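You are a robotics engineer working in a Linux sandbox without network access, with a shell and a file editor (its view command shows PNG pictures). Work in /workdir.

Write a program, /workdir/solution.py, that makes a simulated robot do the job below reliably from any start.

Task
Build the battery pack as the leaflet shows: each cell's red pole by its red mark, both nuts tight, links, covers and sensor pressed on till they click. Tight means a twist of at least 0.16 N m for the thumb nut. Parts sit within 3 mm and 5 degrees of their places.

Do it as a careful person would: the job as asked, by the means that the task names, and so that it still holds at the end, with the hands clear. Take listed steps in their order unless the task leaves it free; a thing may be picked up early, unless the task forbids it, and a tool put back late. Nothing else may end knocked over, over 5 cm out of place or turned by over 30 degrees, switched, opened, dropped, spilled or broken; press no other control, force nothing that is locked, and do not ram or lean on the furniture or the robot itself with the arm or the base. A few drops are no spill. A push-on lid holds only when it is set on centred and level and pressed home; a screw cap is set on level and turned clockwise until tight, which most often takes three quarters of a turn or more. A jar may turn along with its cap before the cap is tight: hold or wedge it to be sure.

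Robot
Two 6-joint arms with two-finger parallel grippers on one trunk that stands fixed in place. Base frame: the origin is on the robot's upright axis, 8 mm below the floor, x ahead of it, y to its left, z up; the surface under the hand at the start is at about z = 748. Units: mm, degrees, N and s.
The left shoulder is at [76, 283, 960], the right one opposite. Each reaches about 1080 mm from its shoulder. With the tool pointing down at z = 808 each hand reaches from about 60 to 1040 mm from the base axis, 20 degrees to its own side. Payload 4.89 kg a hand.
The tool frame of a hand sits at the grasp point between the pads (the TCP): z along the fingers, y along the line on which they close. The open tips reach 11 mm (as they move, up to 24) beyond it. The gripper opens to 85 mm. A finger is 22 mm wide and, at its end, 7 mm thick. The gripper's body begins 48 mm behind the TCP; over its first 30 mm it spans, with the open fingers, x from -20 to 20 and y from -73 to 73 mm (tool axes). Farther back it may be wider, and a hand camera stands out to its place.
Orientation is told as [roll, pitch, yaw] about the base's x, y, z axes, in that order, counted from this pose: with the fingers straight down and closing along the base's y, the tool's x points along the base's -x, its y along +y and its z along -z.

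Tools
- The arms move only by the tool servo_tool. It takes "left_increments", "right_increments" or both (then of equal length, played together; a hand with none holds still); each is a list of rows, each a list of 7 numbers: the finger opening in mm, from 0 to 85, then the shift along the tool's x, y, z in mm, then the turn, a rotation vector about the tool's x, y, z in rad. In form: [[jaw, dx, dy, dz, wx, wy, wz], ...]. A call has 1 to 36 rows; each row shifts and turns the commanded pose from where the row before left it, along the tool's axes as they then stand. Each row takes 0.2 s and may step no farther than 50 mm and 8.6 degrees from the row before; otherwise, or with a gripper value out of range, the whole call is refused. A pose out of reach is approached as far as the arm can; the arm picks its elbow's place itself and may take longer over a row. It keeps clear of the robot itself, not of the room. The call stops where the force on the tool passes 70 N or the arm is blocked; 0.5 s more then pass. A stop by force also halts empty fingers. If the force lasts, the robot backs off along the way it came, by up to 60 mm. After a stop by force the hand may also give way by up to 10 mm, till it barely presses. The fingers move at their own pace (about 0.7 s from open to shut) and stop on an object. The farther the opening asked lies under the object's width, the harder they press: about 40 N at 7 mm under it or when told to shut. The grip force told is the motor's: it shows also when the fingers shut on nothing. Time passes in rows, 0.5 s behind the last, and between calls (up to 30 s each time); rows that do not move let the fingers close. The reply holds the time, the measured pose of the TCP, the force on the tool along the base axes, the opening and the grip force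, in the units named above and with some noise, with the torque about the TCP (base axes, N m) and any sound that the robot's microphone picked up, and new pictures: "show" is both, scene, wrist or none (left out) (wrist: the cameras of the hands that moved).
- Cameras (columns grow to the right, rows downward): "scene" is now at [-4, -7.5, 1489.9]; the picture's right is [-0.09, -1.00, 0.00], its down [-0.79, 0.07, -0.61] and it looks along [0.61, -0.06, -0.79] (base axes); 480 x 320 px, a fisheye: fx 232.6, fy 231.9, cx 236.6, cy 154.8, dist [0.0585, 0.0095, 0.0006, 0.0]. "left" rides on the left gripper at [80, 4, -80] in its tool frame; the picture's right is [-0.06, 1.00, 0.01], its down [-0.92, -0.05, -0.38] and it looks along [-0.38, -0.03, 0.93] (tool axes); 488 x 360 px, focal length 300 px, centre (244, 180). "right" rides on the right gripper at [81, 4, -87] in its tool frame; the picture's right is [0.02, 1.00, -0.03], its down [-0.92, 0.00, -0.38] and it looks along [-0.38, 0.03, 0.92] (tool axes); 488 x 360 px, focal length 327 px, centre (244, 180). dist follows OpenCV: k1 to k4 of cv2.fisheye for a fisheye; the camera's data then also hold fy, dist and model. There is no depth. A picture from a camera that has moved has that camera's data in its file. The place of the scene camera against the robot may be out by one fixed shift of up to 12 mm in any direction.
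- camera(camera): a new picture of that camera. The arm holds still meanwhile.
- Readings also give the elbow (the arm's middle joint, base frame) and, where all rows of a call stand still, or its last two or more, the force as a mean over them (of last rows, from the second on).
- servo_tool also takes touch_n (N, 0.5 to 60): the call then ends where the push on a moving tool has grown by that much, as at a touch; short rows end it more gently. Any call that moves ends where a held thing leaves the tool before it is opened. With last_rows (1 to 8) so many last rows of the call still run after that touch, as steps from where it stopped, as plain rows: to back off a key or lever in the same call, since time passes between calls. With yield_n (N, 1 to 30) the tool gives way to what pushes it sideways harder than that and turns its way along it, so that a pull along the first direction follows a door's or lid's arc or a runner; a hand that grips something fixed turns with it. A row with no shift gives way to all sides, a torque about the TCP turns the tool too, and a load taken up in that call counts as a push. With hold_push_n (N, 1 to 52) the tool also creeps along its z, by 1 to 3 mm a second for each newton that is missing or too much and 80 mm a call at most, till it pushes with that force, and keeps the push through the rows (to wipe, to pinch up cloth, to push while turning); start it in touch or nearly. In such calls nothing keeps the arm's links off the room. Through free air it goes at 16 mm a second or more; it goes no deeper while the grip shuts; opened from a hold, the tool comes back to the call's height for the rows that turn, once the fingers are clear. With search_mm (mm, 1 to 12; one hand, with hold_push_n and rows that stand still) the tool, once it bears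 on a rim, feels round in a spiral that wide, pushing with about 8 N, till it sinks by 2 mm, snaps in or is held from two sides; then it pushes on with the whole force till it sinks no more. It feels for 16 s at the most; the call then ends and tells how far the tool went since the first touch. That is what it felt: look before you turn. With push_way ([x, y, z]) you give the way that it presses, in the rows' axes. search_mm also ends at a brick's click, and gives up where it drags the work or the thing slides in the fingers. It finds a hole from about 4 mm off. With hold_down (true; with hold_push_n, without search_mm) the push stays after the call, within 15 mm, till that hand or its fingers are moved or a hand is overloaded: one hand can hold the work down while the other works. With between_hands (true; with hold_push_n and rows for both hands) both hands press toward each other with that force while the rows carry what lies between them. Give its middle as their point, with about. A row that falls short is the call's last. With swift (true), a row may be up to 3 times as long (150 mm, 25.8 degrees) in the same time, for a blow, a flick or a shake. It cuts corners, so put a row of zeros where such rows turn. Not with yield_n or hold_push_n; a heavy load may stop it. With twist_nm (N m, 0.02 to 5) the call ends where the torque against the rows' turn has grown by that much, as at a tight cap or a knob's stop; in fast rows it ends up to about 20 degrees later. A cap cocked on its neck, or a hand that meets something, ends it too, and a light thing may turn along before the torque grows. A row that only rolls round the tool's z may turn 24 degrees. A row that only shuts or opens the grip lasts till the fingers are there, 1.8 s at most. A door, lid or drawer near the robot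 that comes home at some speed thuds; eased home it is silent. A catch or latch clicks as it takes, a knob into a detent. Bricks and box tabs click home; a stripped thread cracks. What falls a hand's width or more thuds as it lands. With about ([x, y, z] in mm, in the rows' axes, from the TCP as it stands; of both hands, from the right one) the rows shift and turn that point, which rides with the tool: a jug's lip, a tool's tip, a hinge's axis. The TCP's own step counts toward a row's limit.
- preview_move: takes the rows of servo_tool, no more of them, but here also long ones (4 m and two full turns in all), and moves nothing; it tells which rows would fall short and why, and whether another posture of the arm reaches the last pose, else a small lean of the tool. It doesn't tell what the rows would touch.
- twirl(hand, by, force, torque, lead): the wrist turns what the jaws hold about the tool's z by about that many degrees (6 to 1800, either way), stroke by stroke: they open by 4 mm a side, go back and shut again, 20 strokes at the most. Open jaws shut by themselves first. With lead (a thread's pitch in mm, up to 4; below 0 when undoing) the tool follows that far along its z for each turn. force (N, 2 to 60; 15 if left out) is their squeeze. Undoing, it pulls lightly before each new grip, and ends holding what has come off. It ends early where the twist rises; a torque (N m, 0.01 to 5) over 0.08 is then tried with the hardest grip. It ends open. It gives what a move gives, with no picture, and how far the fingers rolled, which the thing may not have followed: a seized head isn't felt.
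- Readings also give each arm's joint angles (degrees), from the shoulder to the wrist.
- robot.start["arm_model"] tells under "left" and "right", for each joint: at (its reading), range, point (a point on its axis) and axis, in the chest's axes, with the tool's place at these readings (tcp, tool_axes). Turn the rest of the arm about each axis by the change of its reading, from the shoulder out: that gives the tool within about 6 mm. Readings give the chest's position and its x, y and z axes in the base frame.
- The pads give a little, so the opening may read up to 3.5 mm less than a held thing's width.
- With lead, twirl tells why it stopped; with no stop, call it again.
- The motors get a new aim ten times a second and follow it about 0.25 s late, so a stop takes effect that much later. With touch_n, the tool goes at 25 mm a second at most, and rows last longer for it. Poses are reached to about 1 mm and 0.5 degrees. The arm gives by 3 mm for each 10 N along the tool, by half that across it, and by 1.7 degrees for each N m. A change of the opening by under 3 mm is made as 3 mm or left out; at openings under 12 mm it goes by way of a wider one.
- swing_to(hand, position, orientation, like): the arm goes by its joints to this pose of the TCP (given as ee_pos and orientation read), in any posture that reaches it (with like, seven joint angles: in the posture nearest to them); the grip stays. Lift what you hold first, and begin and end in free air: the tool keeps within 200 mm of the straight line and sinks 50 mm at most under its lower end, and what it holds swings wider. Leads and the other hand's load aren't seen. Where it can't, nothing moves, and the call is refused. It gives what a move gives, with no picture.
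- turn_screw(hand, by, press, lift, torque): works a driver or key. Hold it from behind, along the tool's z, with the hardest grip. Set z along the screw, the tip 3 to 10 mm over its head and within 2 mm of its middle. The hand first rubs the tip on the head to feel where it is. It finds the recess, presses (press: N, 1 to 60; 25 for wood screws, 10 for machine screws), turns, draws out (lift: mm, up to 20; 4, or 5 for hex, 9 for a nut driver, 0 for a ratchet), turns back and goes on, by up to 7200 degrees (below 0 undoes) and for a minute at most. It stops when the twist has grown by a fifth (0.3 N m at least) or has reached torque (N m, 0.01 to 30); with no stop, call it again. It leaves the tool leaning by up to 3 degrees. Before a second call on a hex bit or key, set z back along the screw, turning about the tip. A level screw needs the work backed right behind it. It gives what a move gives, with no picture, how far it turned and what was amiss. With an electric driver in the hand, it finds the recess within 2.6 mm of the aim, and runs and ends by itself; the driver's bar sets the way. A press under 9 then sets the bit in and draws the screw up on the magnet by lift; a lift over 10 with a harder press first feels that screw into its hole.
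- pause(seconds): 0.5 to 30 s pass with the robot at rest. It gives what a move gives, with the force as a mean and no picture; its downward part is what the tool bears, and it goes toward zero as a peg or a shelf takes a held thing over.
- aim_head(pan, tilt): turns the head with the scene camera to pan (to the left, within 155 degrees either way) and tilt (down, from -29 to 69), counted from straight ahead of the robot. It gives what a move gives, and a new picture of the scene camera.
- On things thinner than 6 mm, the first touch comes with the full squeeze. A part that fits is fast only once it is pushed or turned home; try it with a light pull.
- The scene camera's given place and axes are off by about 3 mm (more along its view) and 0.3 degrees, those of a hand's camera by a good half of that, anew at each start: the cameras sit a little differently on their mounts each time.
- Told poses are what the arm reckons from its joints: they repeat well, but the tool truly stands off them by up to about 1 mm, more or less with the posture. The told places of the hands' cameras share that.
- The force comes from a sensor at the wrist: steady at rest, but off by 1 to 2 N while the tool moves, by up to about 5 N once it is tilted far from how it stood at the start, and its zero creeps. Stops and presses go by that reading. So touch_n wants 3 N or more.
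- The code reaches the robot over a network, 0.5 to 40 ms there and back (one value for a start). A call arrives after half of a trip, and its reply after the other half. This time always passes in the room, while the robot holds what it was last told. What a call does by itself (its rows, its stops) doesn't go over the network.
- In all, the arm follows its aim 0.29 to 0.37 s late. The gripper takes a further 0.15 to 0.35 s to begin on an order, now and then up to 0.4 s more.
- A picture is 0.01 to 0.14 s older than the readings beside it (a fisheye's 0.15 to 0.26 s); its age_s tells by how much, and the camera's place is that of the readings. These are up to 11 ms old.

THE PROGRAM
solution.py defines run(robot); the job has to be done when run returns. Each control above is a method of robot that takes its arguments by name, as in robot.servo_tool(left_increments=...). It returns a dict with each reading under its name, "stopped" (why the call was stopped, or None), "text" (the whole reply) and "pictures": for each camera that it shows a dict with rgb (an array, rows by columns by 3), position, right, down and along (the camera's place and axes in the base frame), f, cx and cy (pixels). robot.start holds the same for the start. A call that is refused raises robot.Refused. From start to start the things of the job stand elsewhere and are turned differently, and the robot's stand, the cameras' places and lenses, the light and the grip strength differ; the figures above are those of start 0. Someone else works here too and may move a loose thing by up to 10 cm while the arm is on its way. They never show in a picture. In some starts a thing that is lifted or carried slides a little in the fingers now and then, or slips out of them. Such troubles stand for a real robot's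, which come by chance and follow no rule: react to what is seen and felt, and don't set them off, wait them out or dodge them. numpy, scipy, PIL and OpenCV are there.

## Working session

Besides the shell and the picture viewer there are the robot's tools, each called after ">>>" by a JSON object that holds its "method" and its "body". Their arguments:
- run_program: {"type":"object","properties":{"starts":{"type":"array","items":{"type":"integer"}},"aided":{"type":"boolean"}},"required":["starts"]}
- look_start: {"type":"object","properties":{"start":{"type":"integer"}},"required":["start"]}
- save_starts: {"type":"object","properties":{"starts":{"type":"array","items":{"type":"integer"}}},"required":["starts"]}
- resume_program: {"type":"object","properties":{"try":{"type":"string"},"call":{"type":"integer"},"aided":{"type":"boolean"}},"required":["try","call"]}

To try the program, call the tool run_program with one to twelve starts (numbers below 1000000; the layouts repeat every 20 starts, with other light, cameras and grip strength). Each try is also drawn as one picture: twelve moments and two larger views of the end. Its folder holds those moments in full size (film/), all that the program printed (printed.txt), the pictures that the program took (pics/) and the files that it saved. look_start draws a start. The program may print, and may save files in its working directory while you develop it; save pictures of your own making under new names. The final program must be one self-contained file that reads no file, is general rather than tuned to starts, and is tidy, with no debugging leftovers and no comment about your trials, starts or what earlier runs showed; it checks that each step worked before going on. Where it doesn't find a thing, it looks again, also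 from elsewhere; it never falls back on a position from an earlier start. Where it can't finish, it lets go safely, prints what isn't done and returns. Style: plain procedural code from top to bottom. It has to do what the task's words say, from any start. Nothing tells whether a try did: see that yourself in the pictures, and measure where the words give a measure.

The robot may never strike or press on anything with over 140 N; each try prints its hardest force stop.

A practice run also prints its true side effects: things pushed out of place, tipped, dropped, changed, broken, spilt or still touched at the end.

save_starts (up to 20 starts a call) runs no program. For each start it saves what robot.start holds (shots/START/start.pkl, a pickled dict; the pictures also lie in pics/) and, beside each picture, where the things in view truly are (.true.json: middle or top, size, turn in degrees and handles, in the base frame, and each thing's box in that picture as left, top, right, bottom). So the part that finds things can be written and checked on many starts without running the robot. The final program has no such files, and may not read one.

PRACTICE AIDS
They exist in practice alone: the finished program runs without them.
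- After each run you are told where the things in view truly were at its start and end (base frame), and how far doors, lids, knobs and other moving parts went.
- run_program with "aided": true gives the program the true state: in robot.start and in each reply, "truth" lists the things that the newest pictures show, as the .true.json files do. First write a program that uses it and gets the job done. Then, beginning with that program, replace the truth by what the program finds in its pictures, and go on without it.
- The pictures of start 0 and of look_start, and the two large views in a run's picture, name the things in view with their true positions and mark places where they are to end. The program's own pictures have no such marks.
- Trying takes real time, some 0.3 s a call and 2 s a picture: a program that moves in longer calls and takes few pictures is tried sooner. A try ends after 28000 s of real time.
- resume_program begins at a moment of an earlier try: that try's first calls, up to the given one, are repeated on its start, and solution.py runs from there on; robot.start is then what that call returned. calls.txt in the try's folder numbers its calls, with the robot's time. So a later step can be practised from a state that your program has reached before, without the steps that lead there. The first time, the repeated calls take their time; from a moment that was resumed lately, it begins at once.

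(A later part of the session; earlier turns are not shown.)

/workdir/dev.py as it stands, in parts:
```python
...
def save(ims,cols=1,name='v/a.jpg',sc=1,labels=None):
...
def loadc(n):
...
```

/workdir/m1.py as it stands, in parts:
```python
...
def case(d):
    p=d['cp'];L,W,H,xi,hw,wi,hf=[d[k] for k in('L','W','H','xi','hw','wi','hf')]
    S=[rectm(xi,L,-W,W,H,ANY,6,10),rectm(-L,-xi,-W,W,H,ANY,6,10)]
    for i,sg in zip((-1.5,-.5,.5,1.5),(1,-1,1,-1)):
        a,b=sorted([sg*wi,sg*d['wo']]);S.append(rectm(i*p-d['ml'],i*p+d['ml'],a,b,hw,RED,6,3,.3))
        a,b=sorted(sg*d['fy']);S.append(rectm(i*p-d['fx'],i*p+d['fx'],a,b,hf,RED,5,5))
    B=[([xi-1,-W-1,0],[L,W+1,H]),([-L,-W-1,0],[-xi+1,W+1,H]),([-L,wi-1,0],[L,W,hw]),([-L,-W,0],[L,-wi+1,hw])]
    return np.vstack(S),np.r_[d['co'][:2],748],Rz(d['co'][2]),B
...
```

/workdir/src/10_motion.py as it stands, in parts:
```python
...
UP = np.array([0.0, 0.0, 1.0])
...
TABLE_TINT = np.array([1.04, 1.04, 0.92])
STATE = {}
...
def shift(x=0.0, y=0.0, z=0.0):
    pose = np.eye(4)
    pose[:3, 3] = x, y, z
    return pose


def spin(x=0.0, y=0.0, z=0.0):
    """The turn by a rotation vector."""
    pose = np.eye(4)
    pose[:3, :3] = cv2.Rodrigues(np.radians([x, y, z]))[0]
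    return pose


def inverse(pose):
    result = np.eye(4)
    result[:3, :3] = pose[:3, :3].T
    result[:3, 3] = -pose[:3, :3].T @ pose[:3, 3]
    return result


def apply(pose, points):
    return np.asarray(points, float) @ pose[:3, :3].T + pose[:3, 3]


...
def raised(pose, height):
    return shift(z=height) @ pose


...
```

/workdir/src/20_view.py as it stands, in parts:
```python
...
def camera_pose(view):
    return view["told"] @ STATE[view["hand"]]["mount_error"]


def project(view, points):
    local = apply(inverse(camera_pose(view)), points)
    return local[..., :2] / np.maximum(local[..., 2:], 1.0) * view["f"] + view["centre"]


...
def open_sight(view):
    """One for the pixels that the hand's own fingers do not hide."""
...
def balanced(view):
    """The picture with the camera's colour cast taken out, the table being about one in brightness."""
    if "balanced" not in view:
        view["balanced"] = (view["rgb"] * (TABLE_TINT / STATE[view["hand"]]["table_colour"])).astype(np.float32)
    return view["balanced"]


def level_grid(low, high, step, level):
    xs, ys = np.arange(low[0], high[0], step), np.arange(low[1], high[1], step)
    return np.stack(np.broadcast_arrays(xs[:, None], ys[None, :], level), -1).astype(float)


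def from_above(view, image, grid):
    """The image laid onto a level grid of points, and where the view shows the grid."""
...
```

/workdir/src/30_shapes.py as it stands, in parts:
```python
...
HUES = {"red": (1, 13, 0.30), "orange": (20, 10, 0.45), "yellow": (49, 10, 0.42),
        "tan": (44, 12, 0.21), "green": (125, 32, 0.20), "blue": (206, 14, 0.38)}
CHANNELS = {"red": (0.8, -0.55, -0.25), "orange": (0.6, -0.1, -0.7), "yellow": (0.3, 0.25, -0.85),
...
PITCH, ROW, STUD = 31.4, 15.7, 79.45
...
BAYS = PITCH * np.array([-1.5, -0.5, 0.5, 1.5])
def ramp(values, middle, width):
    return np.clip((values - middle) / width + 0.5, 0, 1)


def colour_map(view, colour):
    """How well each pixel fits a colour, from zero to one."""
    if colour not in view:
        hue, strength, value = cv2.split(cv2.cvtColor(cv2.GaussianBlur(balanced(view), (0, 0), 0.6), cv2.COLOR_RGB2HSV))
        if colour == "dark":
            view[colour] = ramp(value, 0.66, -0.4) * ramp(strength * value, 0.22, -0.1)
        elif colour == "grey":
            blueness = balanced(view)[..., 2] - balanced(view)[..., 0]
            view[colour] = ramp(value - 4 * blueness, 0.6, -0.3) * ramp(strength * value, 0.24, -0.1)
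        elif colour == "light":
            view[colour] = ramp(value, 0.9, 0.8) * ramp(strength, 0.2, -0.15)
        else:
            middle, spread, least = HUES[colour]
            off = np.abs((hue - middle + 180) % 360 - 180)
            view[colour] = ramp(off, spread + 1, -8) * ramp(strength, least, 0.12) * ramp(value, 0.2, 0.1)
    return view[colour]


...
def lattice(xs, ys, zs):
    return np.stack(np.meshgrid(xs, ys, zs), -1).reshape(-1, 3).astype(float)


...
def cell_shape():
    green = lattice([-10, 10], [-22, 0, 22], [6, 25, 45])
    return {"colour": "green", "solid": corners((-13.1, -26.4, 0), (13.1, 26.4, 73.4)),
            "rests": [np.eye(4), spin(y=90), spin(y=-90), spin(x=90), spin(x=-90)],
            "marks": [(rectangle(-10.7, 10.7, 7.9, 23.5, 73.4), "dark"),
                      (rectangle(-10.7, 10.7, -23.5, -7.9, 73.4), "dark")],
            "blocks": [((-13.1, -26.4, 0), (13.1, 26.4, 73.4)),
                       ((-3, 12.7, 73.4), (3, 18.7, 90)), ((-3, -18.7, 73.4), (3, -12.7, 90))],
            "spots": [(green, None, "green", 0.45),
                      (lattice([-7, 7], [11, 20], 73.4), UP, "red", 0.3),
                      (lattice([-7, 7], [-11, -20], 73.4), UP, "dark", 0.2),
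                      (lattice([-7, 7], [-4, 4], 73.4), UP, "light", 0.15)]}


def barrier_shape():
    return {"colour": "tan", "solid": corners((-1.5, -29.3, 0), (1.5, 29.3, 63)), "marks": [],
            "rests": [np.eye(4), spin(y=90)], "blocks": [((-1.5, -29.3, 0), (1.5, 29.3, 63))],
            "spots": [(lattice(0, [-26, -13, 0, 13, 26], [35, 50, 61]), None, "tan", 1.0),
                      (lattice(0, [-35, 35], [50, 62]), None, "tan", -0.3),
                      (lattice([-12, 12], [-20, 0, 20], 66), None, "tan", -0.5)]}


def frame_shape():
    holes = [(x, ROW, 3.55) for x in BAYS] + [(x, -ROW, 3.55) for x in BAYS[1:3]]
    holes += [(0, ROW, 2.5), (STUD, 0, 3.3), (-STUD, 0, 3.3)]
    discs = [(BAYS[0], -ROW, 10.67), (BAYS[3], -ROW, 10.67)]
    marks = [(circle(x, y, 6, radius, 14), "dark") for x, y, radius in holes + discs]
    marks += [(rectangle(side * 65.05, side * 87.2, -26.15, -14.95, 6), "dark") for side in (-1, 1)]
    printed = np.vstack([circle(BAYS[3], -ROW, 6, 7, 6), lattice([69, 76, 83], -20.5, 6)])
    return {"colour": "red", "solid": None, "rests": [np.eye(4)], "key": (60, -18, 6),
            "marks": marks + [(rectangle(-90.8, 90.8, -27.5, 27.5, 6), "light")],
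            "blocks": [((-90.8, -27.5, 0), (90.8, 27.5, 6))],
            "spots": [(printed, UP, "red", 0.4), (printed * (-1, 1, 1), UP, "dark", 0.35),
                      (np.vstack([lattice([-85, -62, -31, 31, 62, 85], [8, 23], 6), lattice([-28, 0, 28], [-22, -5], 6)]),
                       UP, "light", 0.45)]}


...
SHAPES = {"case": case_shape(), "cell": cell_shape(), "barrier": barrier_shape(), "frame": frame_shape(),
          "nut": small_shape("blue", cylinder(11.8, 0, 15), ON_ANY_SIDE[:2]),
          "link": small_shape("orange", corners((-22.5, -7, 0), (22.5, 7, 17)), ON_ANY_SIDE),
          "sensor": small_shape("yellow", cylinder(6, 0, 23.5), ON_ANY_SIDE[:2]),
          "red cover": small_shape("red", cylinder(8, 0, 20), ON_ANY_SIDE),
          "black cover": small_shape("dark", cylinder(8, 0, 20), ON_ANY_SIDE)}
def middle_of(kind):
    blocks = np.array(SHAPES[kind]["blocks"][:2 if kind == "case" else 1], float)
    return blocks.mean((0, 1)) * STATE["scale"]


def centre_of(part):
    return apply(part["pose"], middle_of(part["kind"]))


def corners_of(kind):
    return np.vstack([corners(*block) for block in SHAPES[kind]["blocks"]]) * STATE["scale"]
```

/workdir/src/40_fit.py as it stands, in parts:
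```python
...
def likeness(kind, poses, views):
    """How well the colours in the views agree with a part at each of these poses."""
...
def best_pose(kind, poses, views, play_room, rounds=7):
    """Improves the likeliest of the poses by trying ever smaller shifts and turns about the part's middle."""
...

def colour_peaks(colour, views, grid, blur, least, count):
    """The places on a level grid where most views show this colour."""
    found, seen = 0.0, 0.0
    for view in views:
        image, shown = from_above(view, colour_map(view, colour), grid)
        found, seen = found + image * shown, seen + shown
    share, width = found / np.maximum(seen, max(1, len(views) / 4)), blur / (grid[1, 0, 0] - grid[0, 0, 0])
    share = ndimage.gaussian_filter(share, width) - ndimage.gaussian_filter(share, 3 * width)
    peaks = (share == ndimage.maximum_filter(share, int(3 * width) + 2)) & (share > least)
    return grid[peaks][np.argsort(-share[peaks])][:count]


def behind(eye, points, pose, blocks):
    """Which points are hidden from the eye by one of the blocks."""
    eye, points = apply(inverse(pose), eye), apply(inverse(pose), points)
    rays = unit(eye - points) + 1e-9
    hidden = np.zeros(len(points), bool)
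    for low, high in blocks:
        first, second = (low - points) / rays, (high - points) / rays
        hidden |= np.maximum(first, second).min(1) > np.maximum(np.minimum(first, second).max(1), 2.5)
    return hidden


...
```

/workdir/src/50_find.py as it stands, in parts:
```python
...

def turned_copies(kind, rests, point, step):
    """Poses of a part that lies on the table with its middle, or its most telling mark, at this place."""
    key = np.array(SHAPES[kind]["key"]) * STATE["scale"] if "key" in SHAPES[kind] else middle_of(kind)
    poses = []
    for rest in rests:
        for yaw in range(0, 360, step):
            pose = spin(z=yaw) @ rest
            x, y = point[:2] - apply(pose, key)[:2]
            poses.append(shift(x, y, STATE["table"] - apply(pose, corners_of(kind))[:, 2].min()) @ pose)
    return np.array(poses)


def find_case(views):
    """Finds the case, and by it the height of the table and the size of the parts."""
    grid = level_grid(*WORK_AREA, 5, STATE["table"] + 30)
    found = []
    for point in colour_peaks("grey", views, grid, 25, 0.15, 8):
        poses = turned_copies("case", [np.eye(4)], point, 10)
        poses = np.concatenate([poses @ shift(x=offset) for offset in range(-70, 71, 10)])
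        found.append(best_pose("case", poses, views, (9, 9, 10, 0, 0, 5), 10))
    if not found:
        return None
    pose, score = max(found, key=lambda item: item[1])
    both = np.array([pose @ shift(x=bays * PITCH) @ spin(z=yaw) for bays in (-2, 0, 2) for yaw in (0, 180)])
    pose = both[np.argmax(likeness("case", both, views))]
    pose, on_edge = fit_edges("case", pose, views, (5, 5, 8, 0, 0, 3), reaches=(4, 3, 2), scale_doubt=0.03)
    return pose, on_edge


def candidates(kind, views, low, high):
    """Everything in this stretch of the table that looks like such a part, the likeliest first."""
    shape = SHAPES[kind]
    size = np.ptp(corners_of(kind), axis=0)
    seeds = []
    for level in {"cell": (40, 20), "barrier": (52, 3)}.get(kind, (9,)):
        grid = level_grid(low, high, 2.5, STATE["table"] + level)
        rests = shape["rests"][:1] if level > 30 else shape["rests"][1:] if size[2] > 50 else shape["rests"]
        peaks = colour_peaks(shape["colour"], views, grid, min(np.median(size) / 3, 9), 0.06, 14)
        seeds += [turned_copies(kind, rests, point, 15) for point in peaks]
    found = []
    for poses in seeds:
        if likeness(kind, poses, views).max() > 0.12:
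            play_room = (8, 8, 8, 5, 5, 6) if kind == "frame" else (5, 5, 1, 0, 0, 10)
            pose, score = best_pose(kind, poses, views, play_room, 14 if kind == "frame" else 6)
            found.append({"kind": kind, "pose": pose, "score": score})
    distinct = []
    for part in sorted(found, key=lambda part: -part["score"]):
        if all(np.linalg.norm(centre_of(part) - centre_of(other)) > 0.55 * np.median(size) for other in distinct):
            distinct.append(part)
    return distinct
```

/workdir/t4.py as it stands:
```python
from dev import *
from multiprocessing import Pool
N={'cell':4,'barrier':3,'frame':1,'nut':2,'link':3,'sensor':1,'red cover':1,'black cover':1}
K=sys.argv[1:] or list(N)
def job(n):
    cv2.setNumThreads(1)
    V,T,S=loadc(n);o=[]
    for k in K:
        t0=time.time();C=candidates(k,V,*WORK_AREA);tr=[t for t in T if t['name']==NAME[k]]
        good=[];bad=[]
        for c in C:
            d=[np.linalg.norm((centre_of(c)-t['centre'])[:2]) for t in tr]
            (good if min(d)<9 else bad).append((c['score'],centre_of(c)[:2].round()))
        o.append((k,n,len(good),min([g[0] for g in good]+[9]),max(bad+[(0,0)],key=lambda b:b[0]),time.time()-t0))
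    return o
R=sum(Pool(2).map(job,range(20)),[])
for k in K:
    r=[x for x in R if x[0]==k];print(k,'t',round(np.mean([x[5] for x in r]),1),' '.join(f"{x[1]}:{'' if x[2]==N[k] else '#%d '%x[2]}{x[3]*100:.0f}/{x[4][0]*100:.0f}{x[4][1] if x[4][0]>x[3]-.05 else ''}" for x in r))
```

View /workdir/v/a.jpg

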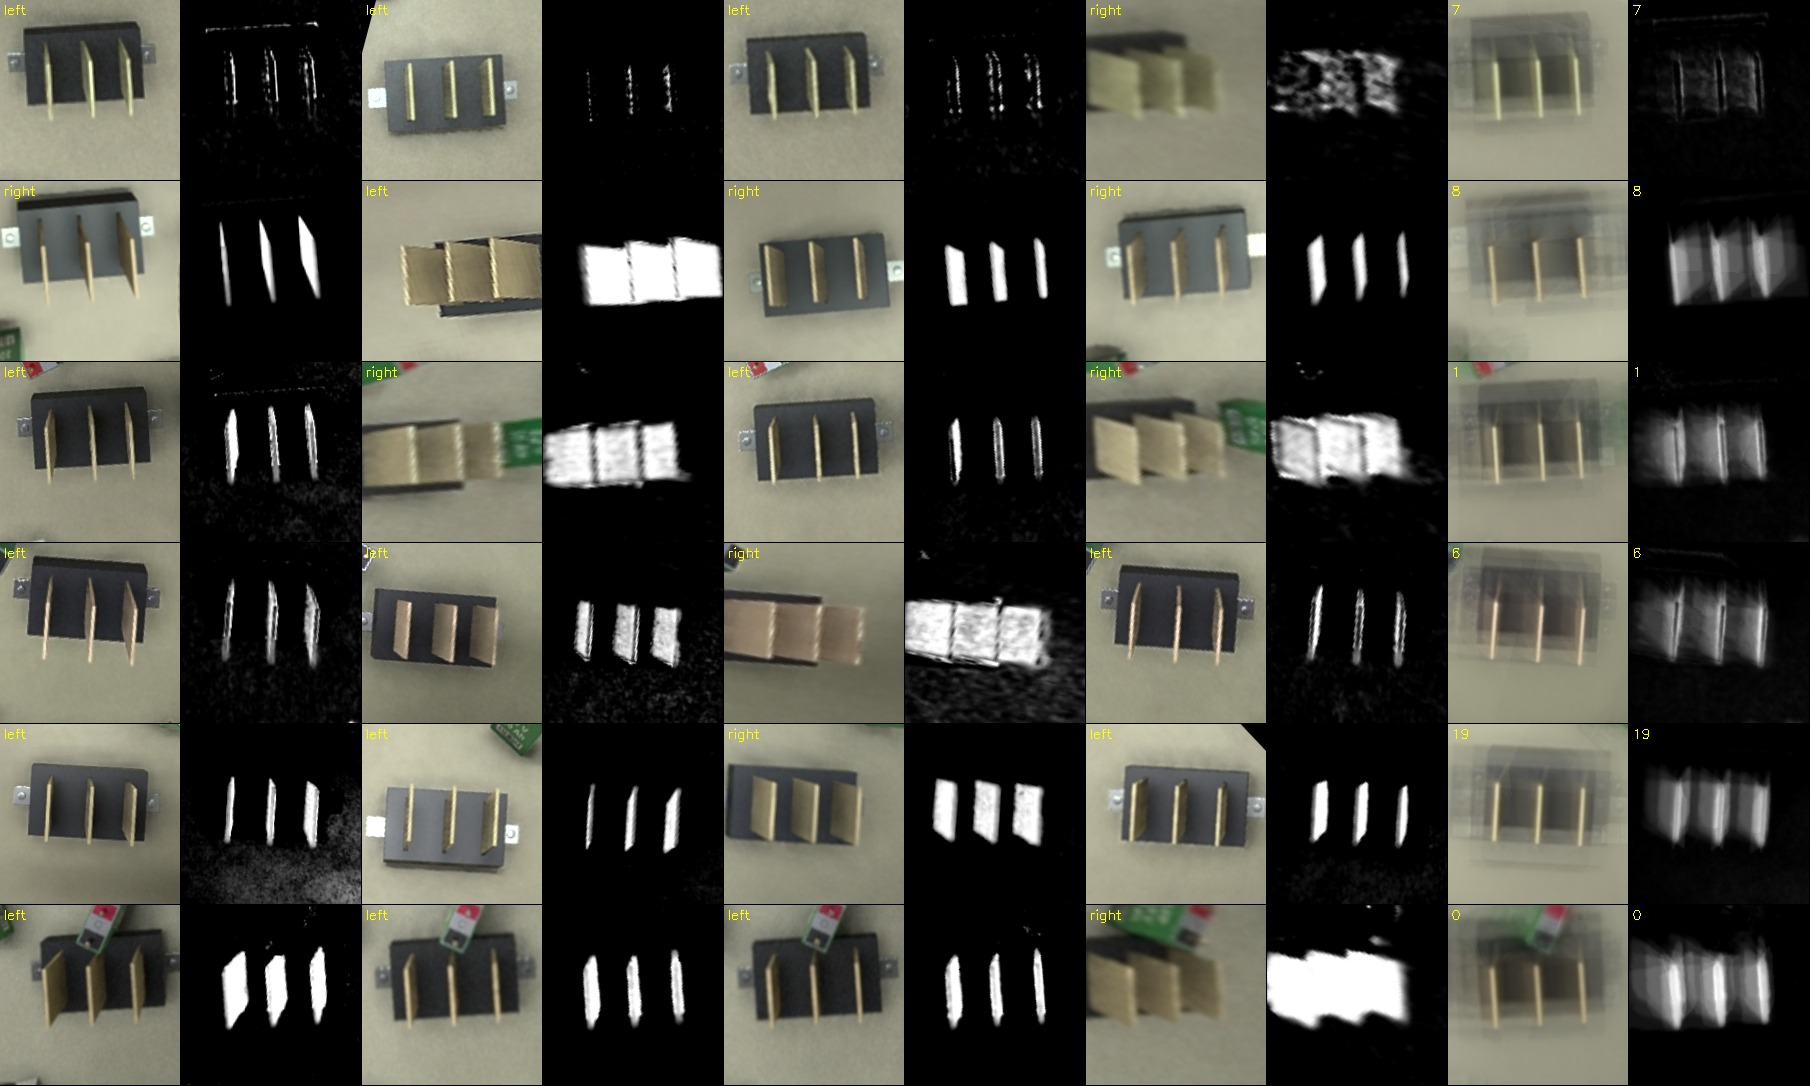

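```bash
cd /workdir && python - <<'EOF'
s=open('src/30_shapes.py').read()
s=s.replace('"tan": (44, 12, 0.21)','"tan": (46, 22, 0.22)')
s=s.replace('''        else:
            middle, spread''','''        elif colour == "bright line":
            view[colour] = ramp(cv2.morphologyEx(value, cv2.MORPH_TOPHAT, np.ones((9, 9))), 0.15, 0.3)
        else:
            middle, spread''')
s=s.replace('''            "spots": [(lattice(0, [-26, -13, 0, 13, 26], [35, 50, 61]), None, "tan", 1.0),
                      (lattice(0, [-35, 35], [50, 62]), None, "tan", -0.3),
                      (lattice([-12, 12], [-20, 0, 20], 66), None, "tan", -0.5)]}''','''            "key": ("bright line", (0, 0, 63), 4), "foot": 4,
            "spots": [(lattice(0, [-26, -13, 0, 13, 26], [30, 45, 59]), None, "tan", 0.6),
                      (np.vstack([lattice(0, [-35, 35], [40, 62]), lattice(0, [-15, 15], 72)]), None, "tan", -0.3),
                      (lattice(0, np.linspace(-27, 27, 7), 63), UP, "bright line", 0.5),
                      (lattice([-7, 7], [-20, 0, 20], 63), UP, "bright line", -0.3),
                      (lattice([-16, 16], [-30, 0, 30], 12), UP, "dark", 0.5)]}''')
s=s.replace('''            "rests": [np.eye(4), spin(y=90), spin(y=-90), spin(x=90), spin(x=-90)],
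''','''            "rests": [np.eye(4), spin(y=90), spin(y=-90), spin(x=90), spin(x=-90)],
            "key": ("red", (0, ROW, 73.4), 6),
''')
s=s.replace('"key": (60, -18, 6),','"key": ("red", (BAYS[3], -ROW, 6), 7),')
open('src/30_shapes.py','w').write(s)
s=open('src/50_find.py').read()
a=s.index('def turned_copies');b=s.index('def find_case');c=s.index('def candidates')
s=s[:a]+'''def on_table(kind, turn):
    """The pose of a part that rests on the table, turned this way."""
    return shift(z=STATE["table"] - apply(turn, corners_of(kind))[:, 2].min()) @ turn


def turned_copies(poses, key, point, step):
    """The poses turned about the upright in steps, with a point of the part over a point of the table."""
    turned = [spin(z=yaw) @ pose for pose in poses for yaw in range(0, 360, step)]
    return np.array([shift(*(point - apply(pose, key))[:2]) @ pose for pose in turned])


'''+s[b:c].replace('turned_copies("case", [np.eye(4)], point, 10)','turned_copies([shift(z=STATE["table"])], np.zeros(3), point, 10)')+'''def candidates(kind, views, low, high, fallen=False):
    """Everything in this stretch of the table that looks like such a part, the likeliest first."""
    shape, size = SHAPES[kind], np.median(np.ptp(corners_of(kind), axis=0))
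    rests = [on_table(kind, rest) for rest in shape["rests"]]
    searches = [(shape["colour"], middle_of(kind), min(size / 3, 12), rests)]
    if "key" in shape:
        colour, key, blur = shape["key"]
        searches = [(colour, np.array(key) * STATE["scale"], blur, [raised(rests[0], shape.get("foot", 0))])]
        searches += [(shape["colour"], middle_of(kind), 14, rests[1:])] * (fallen and len(rests) > 1)
    play_room, rounds = ((8, 8, 8, 6, 6, 6), 16) if kind == "frame" else ((5, 5, 1, 0, 0, 10), 7)
    found = []
    for colour, key, blur, poses in searches:
        grid = level_grid(low, high, 2, np.mean([apply(pose, key)[2] for pose in poses]))
        if kind == "frame":
            poses = poses + [raised(poses[0], 10) @ spin(x=lean) for lean in (-20, 0, 20)]
        for point in colour_peaks(colour, views, grid, blur, 0.04, 40 if kind == "barrier" else 16):
            tried = turned_copies(poses, key, point, 10)
            if likeness(kind, tried, views).max() > 0.15:
                pose, score = best_pose(kind, tried, views, play_room, rounds)
                found.append({"kind": kind, "pose": pose, "score": score})
    distinct = []
    for part in sorted(found, key=lambda part: -part["score"]):
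        if all(np.linalg.norm(centre_of(part) - centre_of(other)) > 0.55 * size for other in distinct):
            distinct.append(part)
    return distinct


'''
open('src/50_find.py','w').write(s)
EOF
export OMP_NUM_THREADS=1 OPENBLAS_NUM_THREADS=1; time python t4.py cell barrier frame
```

```text
cell t 1.6 0:72/31 1:84/32 2:54/40 3:72/42 4:83/30 5:78/31 6:77/51 7:71/28 8:80/29 9:79/45 10:80/29 11:76/26 12:84/34 13:80/29 14:71/48 15:73/28 16:76/29 17:75/29 18:78/28 19:73/37
barrier t 4.4 0:118/85 1:101/61 2:110/69 3:113/71 4:111/89 5:119/84 6:106/63 7:101/66 8:108/66 9:117/66 10:113/69 11:105/62 12:109/71 13:117/78 14:118/70 15:116/65 16:111/69 17:106/82 18:111/80 19:119/69
frame t 3.3 0:108/76 1:107/81 2:102/81 3:113/87 4:105/75 5:109/86 6:103/94 7:93/77 8:95/77 9:98/77 10:105/84 11:97/91 12:110/83 13:93/83 14:107/72 15:107/81 16:101/84 17:110/84 18:88/85[ 812. -156.] 19:107/76
real	1m41.701s
user	3m4.330s
sys	0m0.455s
```

```bash
cd /workdir && python - <<'EOF'
s=open('src/30_shapes.py').read()
s=s.replace('''        elif colour == "bright line":''','''        elif colour == "table":
            tint = cv2.GaussianBlur(balanced(view), (0, 0), 1.0) / TABLE_TINT.astype(np.float32)
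            view[colour] = ramp(np.ptp(tint, axis=2) / (value + 0.01), 0.085, -0.04) * ramp(value, 0.6, 0.2)
        elif colour == "bright line":''')
open('src/30_shapes.py','w').write(s)
s=open('src/40_fit.py').read()
a=s.index('def colour_peaks');b=s.index('def behind')
s=s[:a]+'''def colour_share(colour, views, grid):
    """For each point of a level grid, the share of the views that show this colour there, and their number."""
    found, seen = 0.0, 0.0
    for view in views:
        image, shown = from_above(view, colour_map(view, colour), grid)
        found, seen = found + image * shown, seen + shown
    return found / np.maximum(seen, 1), seen


def colour_peaks(colour, views, grid, blur, least, count):
    """The places on a level grid where most views show this colour."""
    share, width = colour_share(colour, views, grid)[0], blur / (grid[1, 0, 0] - grid[0, 0, 0])
    share = cv2.GaussianBlur(share, (0, 0), width) - cv2.GaussianBlur(share, (0, 0), 3 * width)
    peaks = (share == ndimage.maximum_filter(share, int(3 * width) + 2)) & (share > least)
    return grid[peaks][np.argsort(-share[peaks])][:count]


'''+s[b:]
open('src/40_fit.py','w').write(s)
EOF
cat > src/55_room.py <<'EOF'
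# ---------------------------------------------------------------- what is in the way

def table_top(views):
    """The corners of the table, and the places on it that something covers."""
    grid = level_grid(*WORK_AREA, 3, STATE["table"] + 3)
    share, seen = colour_share("table", views, grid)
    bare = ndimage.binary_opening(share > 0.6, iterations=6)
    labels = ndimage.label(bare)[0]
    points = grid[labels == np.argmax(np.bincount(labels[bare]))][:, :2]
    outline = cv2.boxPoints(cv2.minAreaRect(points.astype(np.float32)))
    covered = ndimage.binary_opening((share < 0.25) & (seen > 1), np.ones((2, 2)))
    return outline, grid[covered & ~ndimage.binary_erosion(covered, iterations=8)]


def tall_things(views):
    """Points above the table where the views agree on an edge."""
    levels = STATE["table"] + np.arange(0, 340, 8.0)
    greys = [cv2.GaussianBlur(np.log(balanced(view)[..., 2] + 0.15), (0, 0), 0.8) for view in views]
    agreement = []
    for level in levels:
        grid = level_grid(*WORK_AREA, 3, level)
        total, seen = 0j, 0
        for view, grey in zip(views, greys):
            image, shown = from_above(view, grey, grid)
            shown = cv2.erode(shown.astype(np.uint8), np.ones((9, 9)))
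            image = cv2.GaussianBlur(image, (0, 0), 1.0)
            slope = (cv2.Sobel(image, -1, 1, 0) + 1j * cv2.Sobel(image, -1, 0, 1)) / 8
            total, seen = total + shown * slope / (np.abs(slope) + 0.008), seen + shown
        agreement.append(cv2.blur(np.abs(total) / (seen + 1.5) * (seen > 3), (3, 3)))
    return np.array(agreement),levels


EOF
cat > t6.py <<'EOF'
from dev import *
ims=[];L=[]
for n in map(int,sys.argv[1:]):
    V,T,S=loadc(n);t0=time.time();o,c=table_top(V);A,lv=tall_things(V);print(n,time.time()-t0,len(c),o.round().tolist())
    g=level_grid(*WORK_AREA,3,STATE['table']+3);sh,_=colour_share('table',V,g)
    a=np.dstack([sh*150]*3).astype(np.uint8);ij=((c[:,:2]-WORK_AREA[0])/3).round().astype(int);a[ij[:,0],ij[:,1]]=(0,0,200)
    cv2.polylines(a,[((o-WORK_AREA[0])/3)[:,::-1].astype(np.int32)],True,(255,255,0))
    h=lv[A.argmax(0)]-STATE['table'];b=cv2.applyColorMap((h/340*255).astype(np.uint8),cv2.COLORMAP_JET)[:,:,::-1]*ramp(A.max(0),.5,.1)[...,None];b=np.ascontiguousarray(b.astype(np.uint8))
    for t in T:
        if t['size'][2]>120:
            cv2.polylines(b,[((cv2.boxPoints((t['centre'][:2],t['size'][:2],t['yaw']))-WORK_AREA[0])/3)[:,::-1].astype(np.int32)],True,(255,255,255))
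    ims+=[a[::-1,::-1],b[::-1,::-1]];L+=[n,n]
save(ims,4,labels=L,sc=.85)
EOF
python t6.py 0 3 8 9 14 16 19 6
```

```text
0 3.3259828090667725 31601 [[314.0, 587.0], [395.0, -689.0], [1248.0, -635.0], [1167.0, 642.0]]
3 3.31630539894104 29814 [[250.0, -547.0], [1015.0, -547.0], [1015.0, 758.0], [250.0, 758.0]]
8 3.231280565261841 27211 [[250.0, 743.0], [250.0, -850.0], [1198.0, -850.0], [1198.0, 743.0]]
9 3.2231361865997314 15519 [[250.0, -745.0], [1198.0, -745.0], [1198.0, 848.0], [250.0, 848.0]]
14 3.6515040397644043 30585 [[207.0, -730.0], [946.0, -823.0], [1107.0, 447.0], [367.0, 541.0]]
16 3.7047042846679688 28371 [[250.0, -604.0], [1198.0, -604.0], [1198.0, 848.0], [250.0, 848.0]]
19 3.6175084114074707 27726 [[250.0, 560.0], [250.0, -742.0], [922.0, -742.0], [922.0, 560.0]]
6 3.629972219467163 37204 [[350.0, -612.0], [1135.0, -670.0], [1228.0, 601.0], [443.0, 658.0]]
```

View /workdir/v/a.jpg

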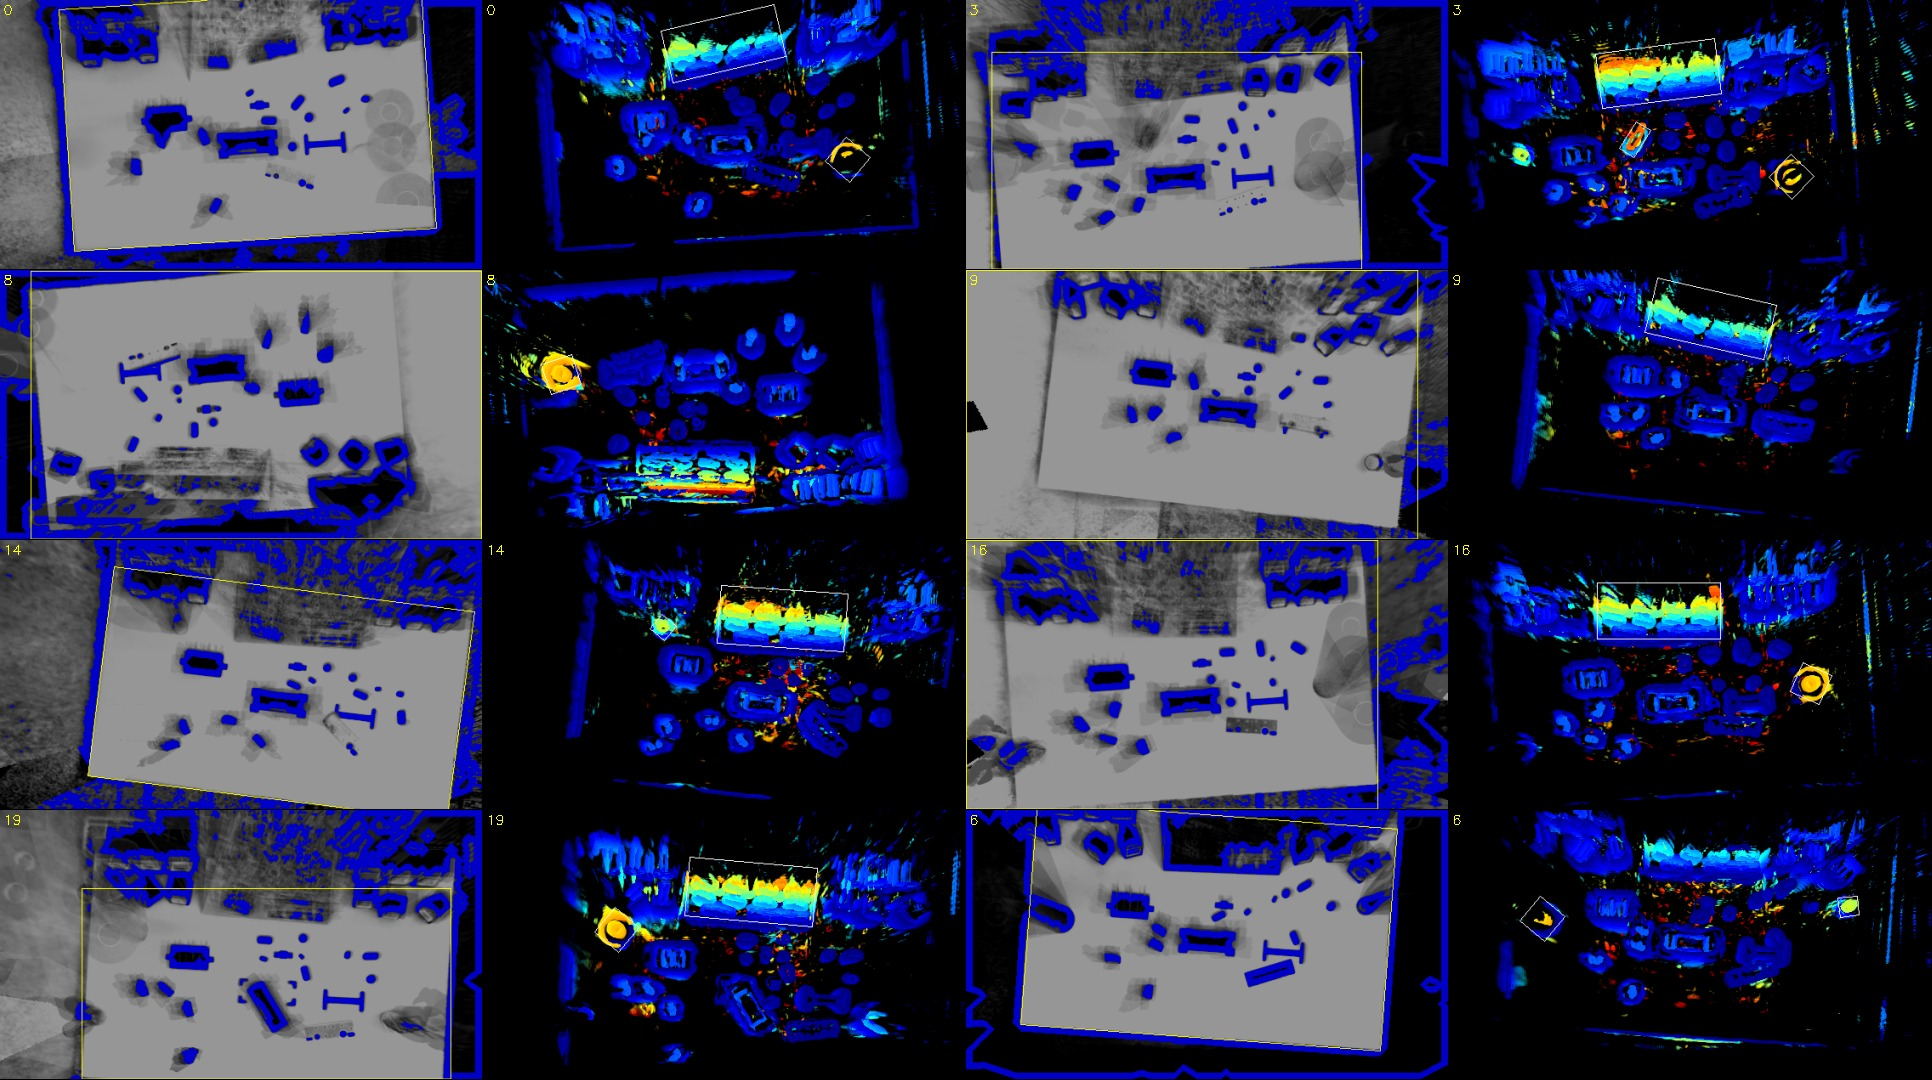

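```bash
cd /workdir
cat > src/55_room.py <<'EOF'
# ---------------------------------------------------------------- what is in the way

def level_homography(view, grid):
    """Takes a level grid's column and row to the view's pixel."""
    local = apply(inverse(camera_pose(view)), [grid[0, 1], grid[1, 0], grid[0, 0]])
    lens = np.array([[view["f"], 0, view["centre"][0]], [0, view["f"], view["centre"][1]], [0, 0, 1]])
    return lens @ np.array([local[0] - local[2], local[1] - local[2], local[2]]).T


def edge_agreement(views, greys, grid):
    """How well the edges in the views coincide when they are laid onto a level grid."""
    total, power, seen = 0j, 0.0, 0.0
    for view, grey in zip(views, greys):
        image, shown = from_above(view, grey, grid)
        shown = cv2.erode(shown.astype(np.float32), np.ones((7, 7)))
        image = cv2.GaussianBlur(image, (0, 0), 0.8)
        slope = (cv2.Sobel(image, -1, 1, 0) + 1j * cv2.Sobel(image, -1, 0, 1)) / 8
        slope *= shown / (np.abs(slope) + 0.03)
        total, power, seen = total + slope, power + np.abs(slope) ** 2, seen + shown
    common = cv2.blur(np.abs(total) ** 2 - power, (7, 7))
    return common / cv2.blur((seen + 1) * (power + 0.015 * seen) + 0.1, (7, 7))


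def tall_things(views):
    """Points above the table at which the views agree better than anywhere else along their rays."""
    grids = [level_grid(*WORK_AREA, 3, STATE["table"] + height) for height in range(0, 330, 7)]
    greys = [cv2.GaussianBlur(np.log(balanced(view).min(2) + 0.15), (0, 0), 0.7) for view in views]
    agreement = np.array([edge_agreement(views, greys, grid) for grid in grids], np.float32)
    likely = agreement > P[0]
    points, scores = np.concatenate([grid[where] for grid, where in zip(grids, likely)]), agreement[likely]
    wins, seen = 0.0, 0.0
    for view in views:
        size = view["rgb"].shape[1::-1]
        best = np.max([cv2.warpPerspective(layer, level_homography(view, grid), size)
                       for layer, grid in zip(agreement, grids)], 0)
        pixels = project(view, points)[:, ::-1].T
        shown = ndimage.map_coordinates(open_sight(view), pixels, order=0)
        wins, seen = wins + shown * (scores > ndimage.map_coordinates(best, pixels, order=1) - 0.03), seen + shown
    return points[(wins > P[1] * seen) & (wins > 2) & (points[:, 2] > STATE["table"] + 30)]


EOF
cat > t6.py <<'EOF'
import dev
from dev import *
from multiprocessing import Pool
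dev.P=[float(x) for x in sys.argv[1].split(',')]
def job(n):
    cv2.setNumThreads(1)
    V,T,S=loadc(n);t0=time.time();p=tall_things([v for v in V if v['tag']=='survey']);print(n,round(time.time()-t0,1),len(p),end='; ',flush=True)
    g=level_grid(*WORK_AREA,3,STATE['table']+3);sh,_=colour_share('table',V,g)
    b=np.dstack([sh*60]*3).astype(np.uint8);p=p[np.argsort(p[:,2])];ij=((p[:,:2]-WORK_AREA[0])/3).round().astype(int)
    b[ij[:,0],ij[:,1]]=cv2.applyColorMap(((p[:,2:]-STATE['table'])/340*255).astype(np.uint8),cv2.COLORMAP_JET)[:,0,::-1]
    for t in T:
        if t['size'][2]>120:
            cv2.polylines(b,[((cv2.boxPoints((t['centre'][:2],t['size'][:2],t['yaw']))-WORK_AREA[0])/3)[:,::-1].astype(np.int32)],True,(255,255,255))
    return b[::-1,::-1]
L=list(map(int,sys.argv[2:]));save(Pool(2).map(job,L),4,labels=L,sc=.8)
EOF
export OMP_NUM_THREADS=1 OPENBLAS_NUM_THREADS=1; python t6.py .25,.6 0 3 8 9 14 16 19 6
```

```text
3 5.3 55544; 0 5.5 47801; 8 5.3 37218; 9 5.2 41301; 14 5.3 33754; 16 5.4 45647; 19 5.3 53200; 6 5.4 45033; 
```

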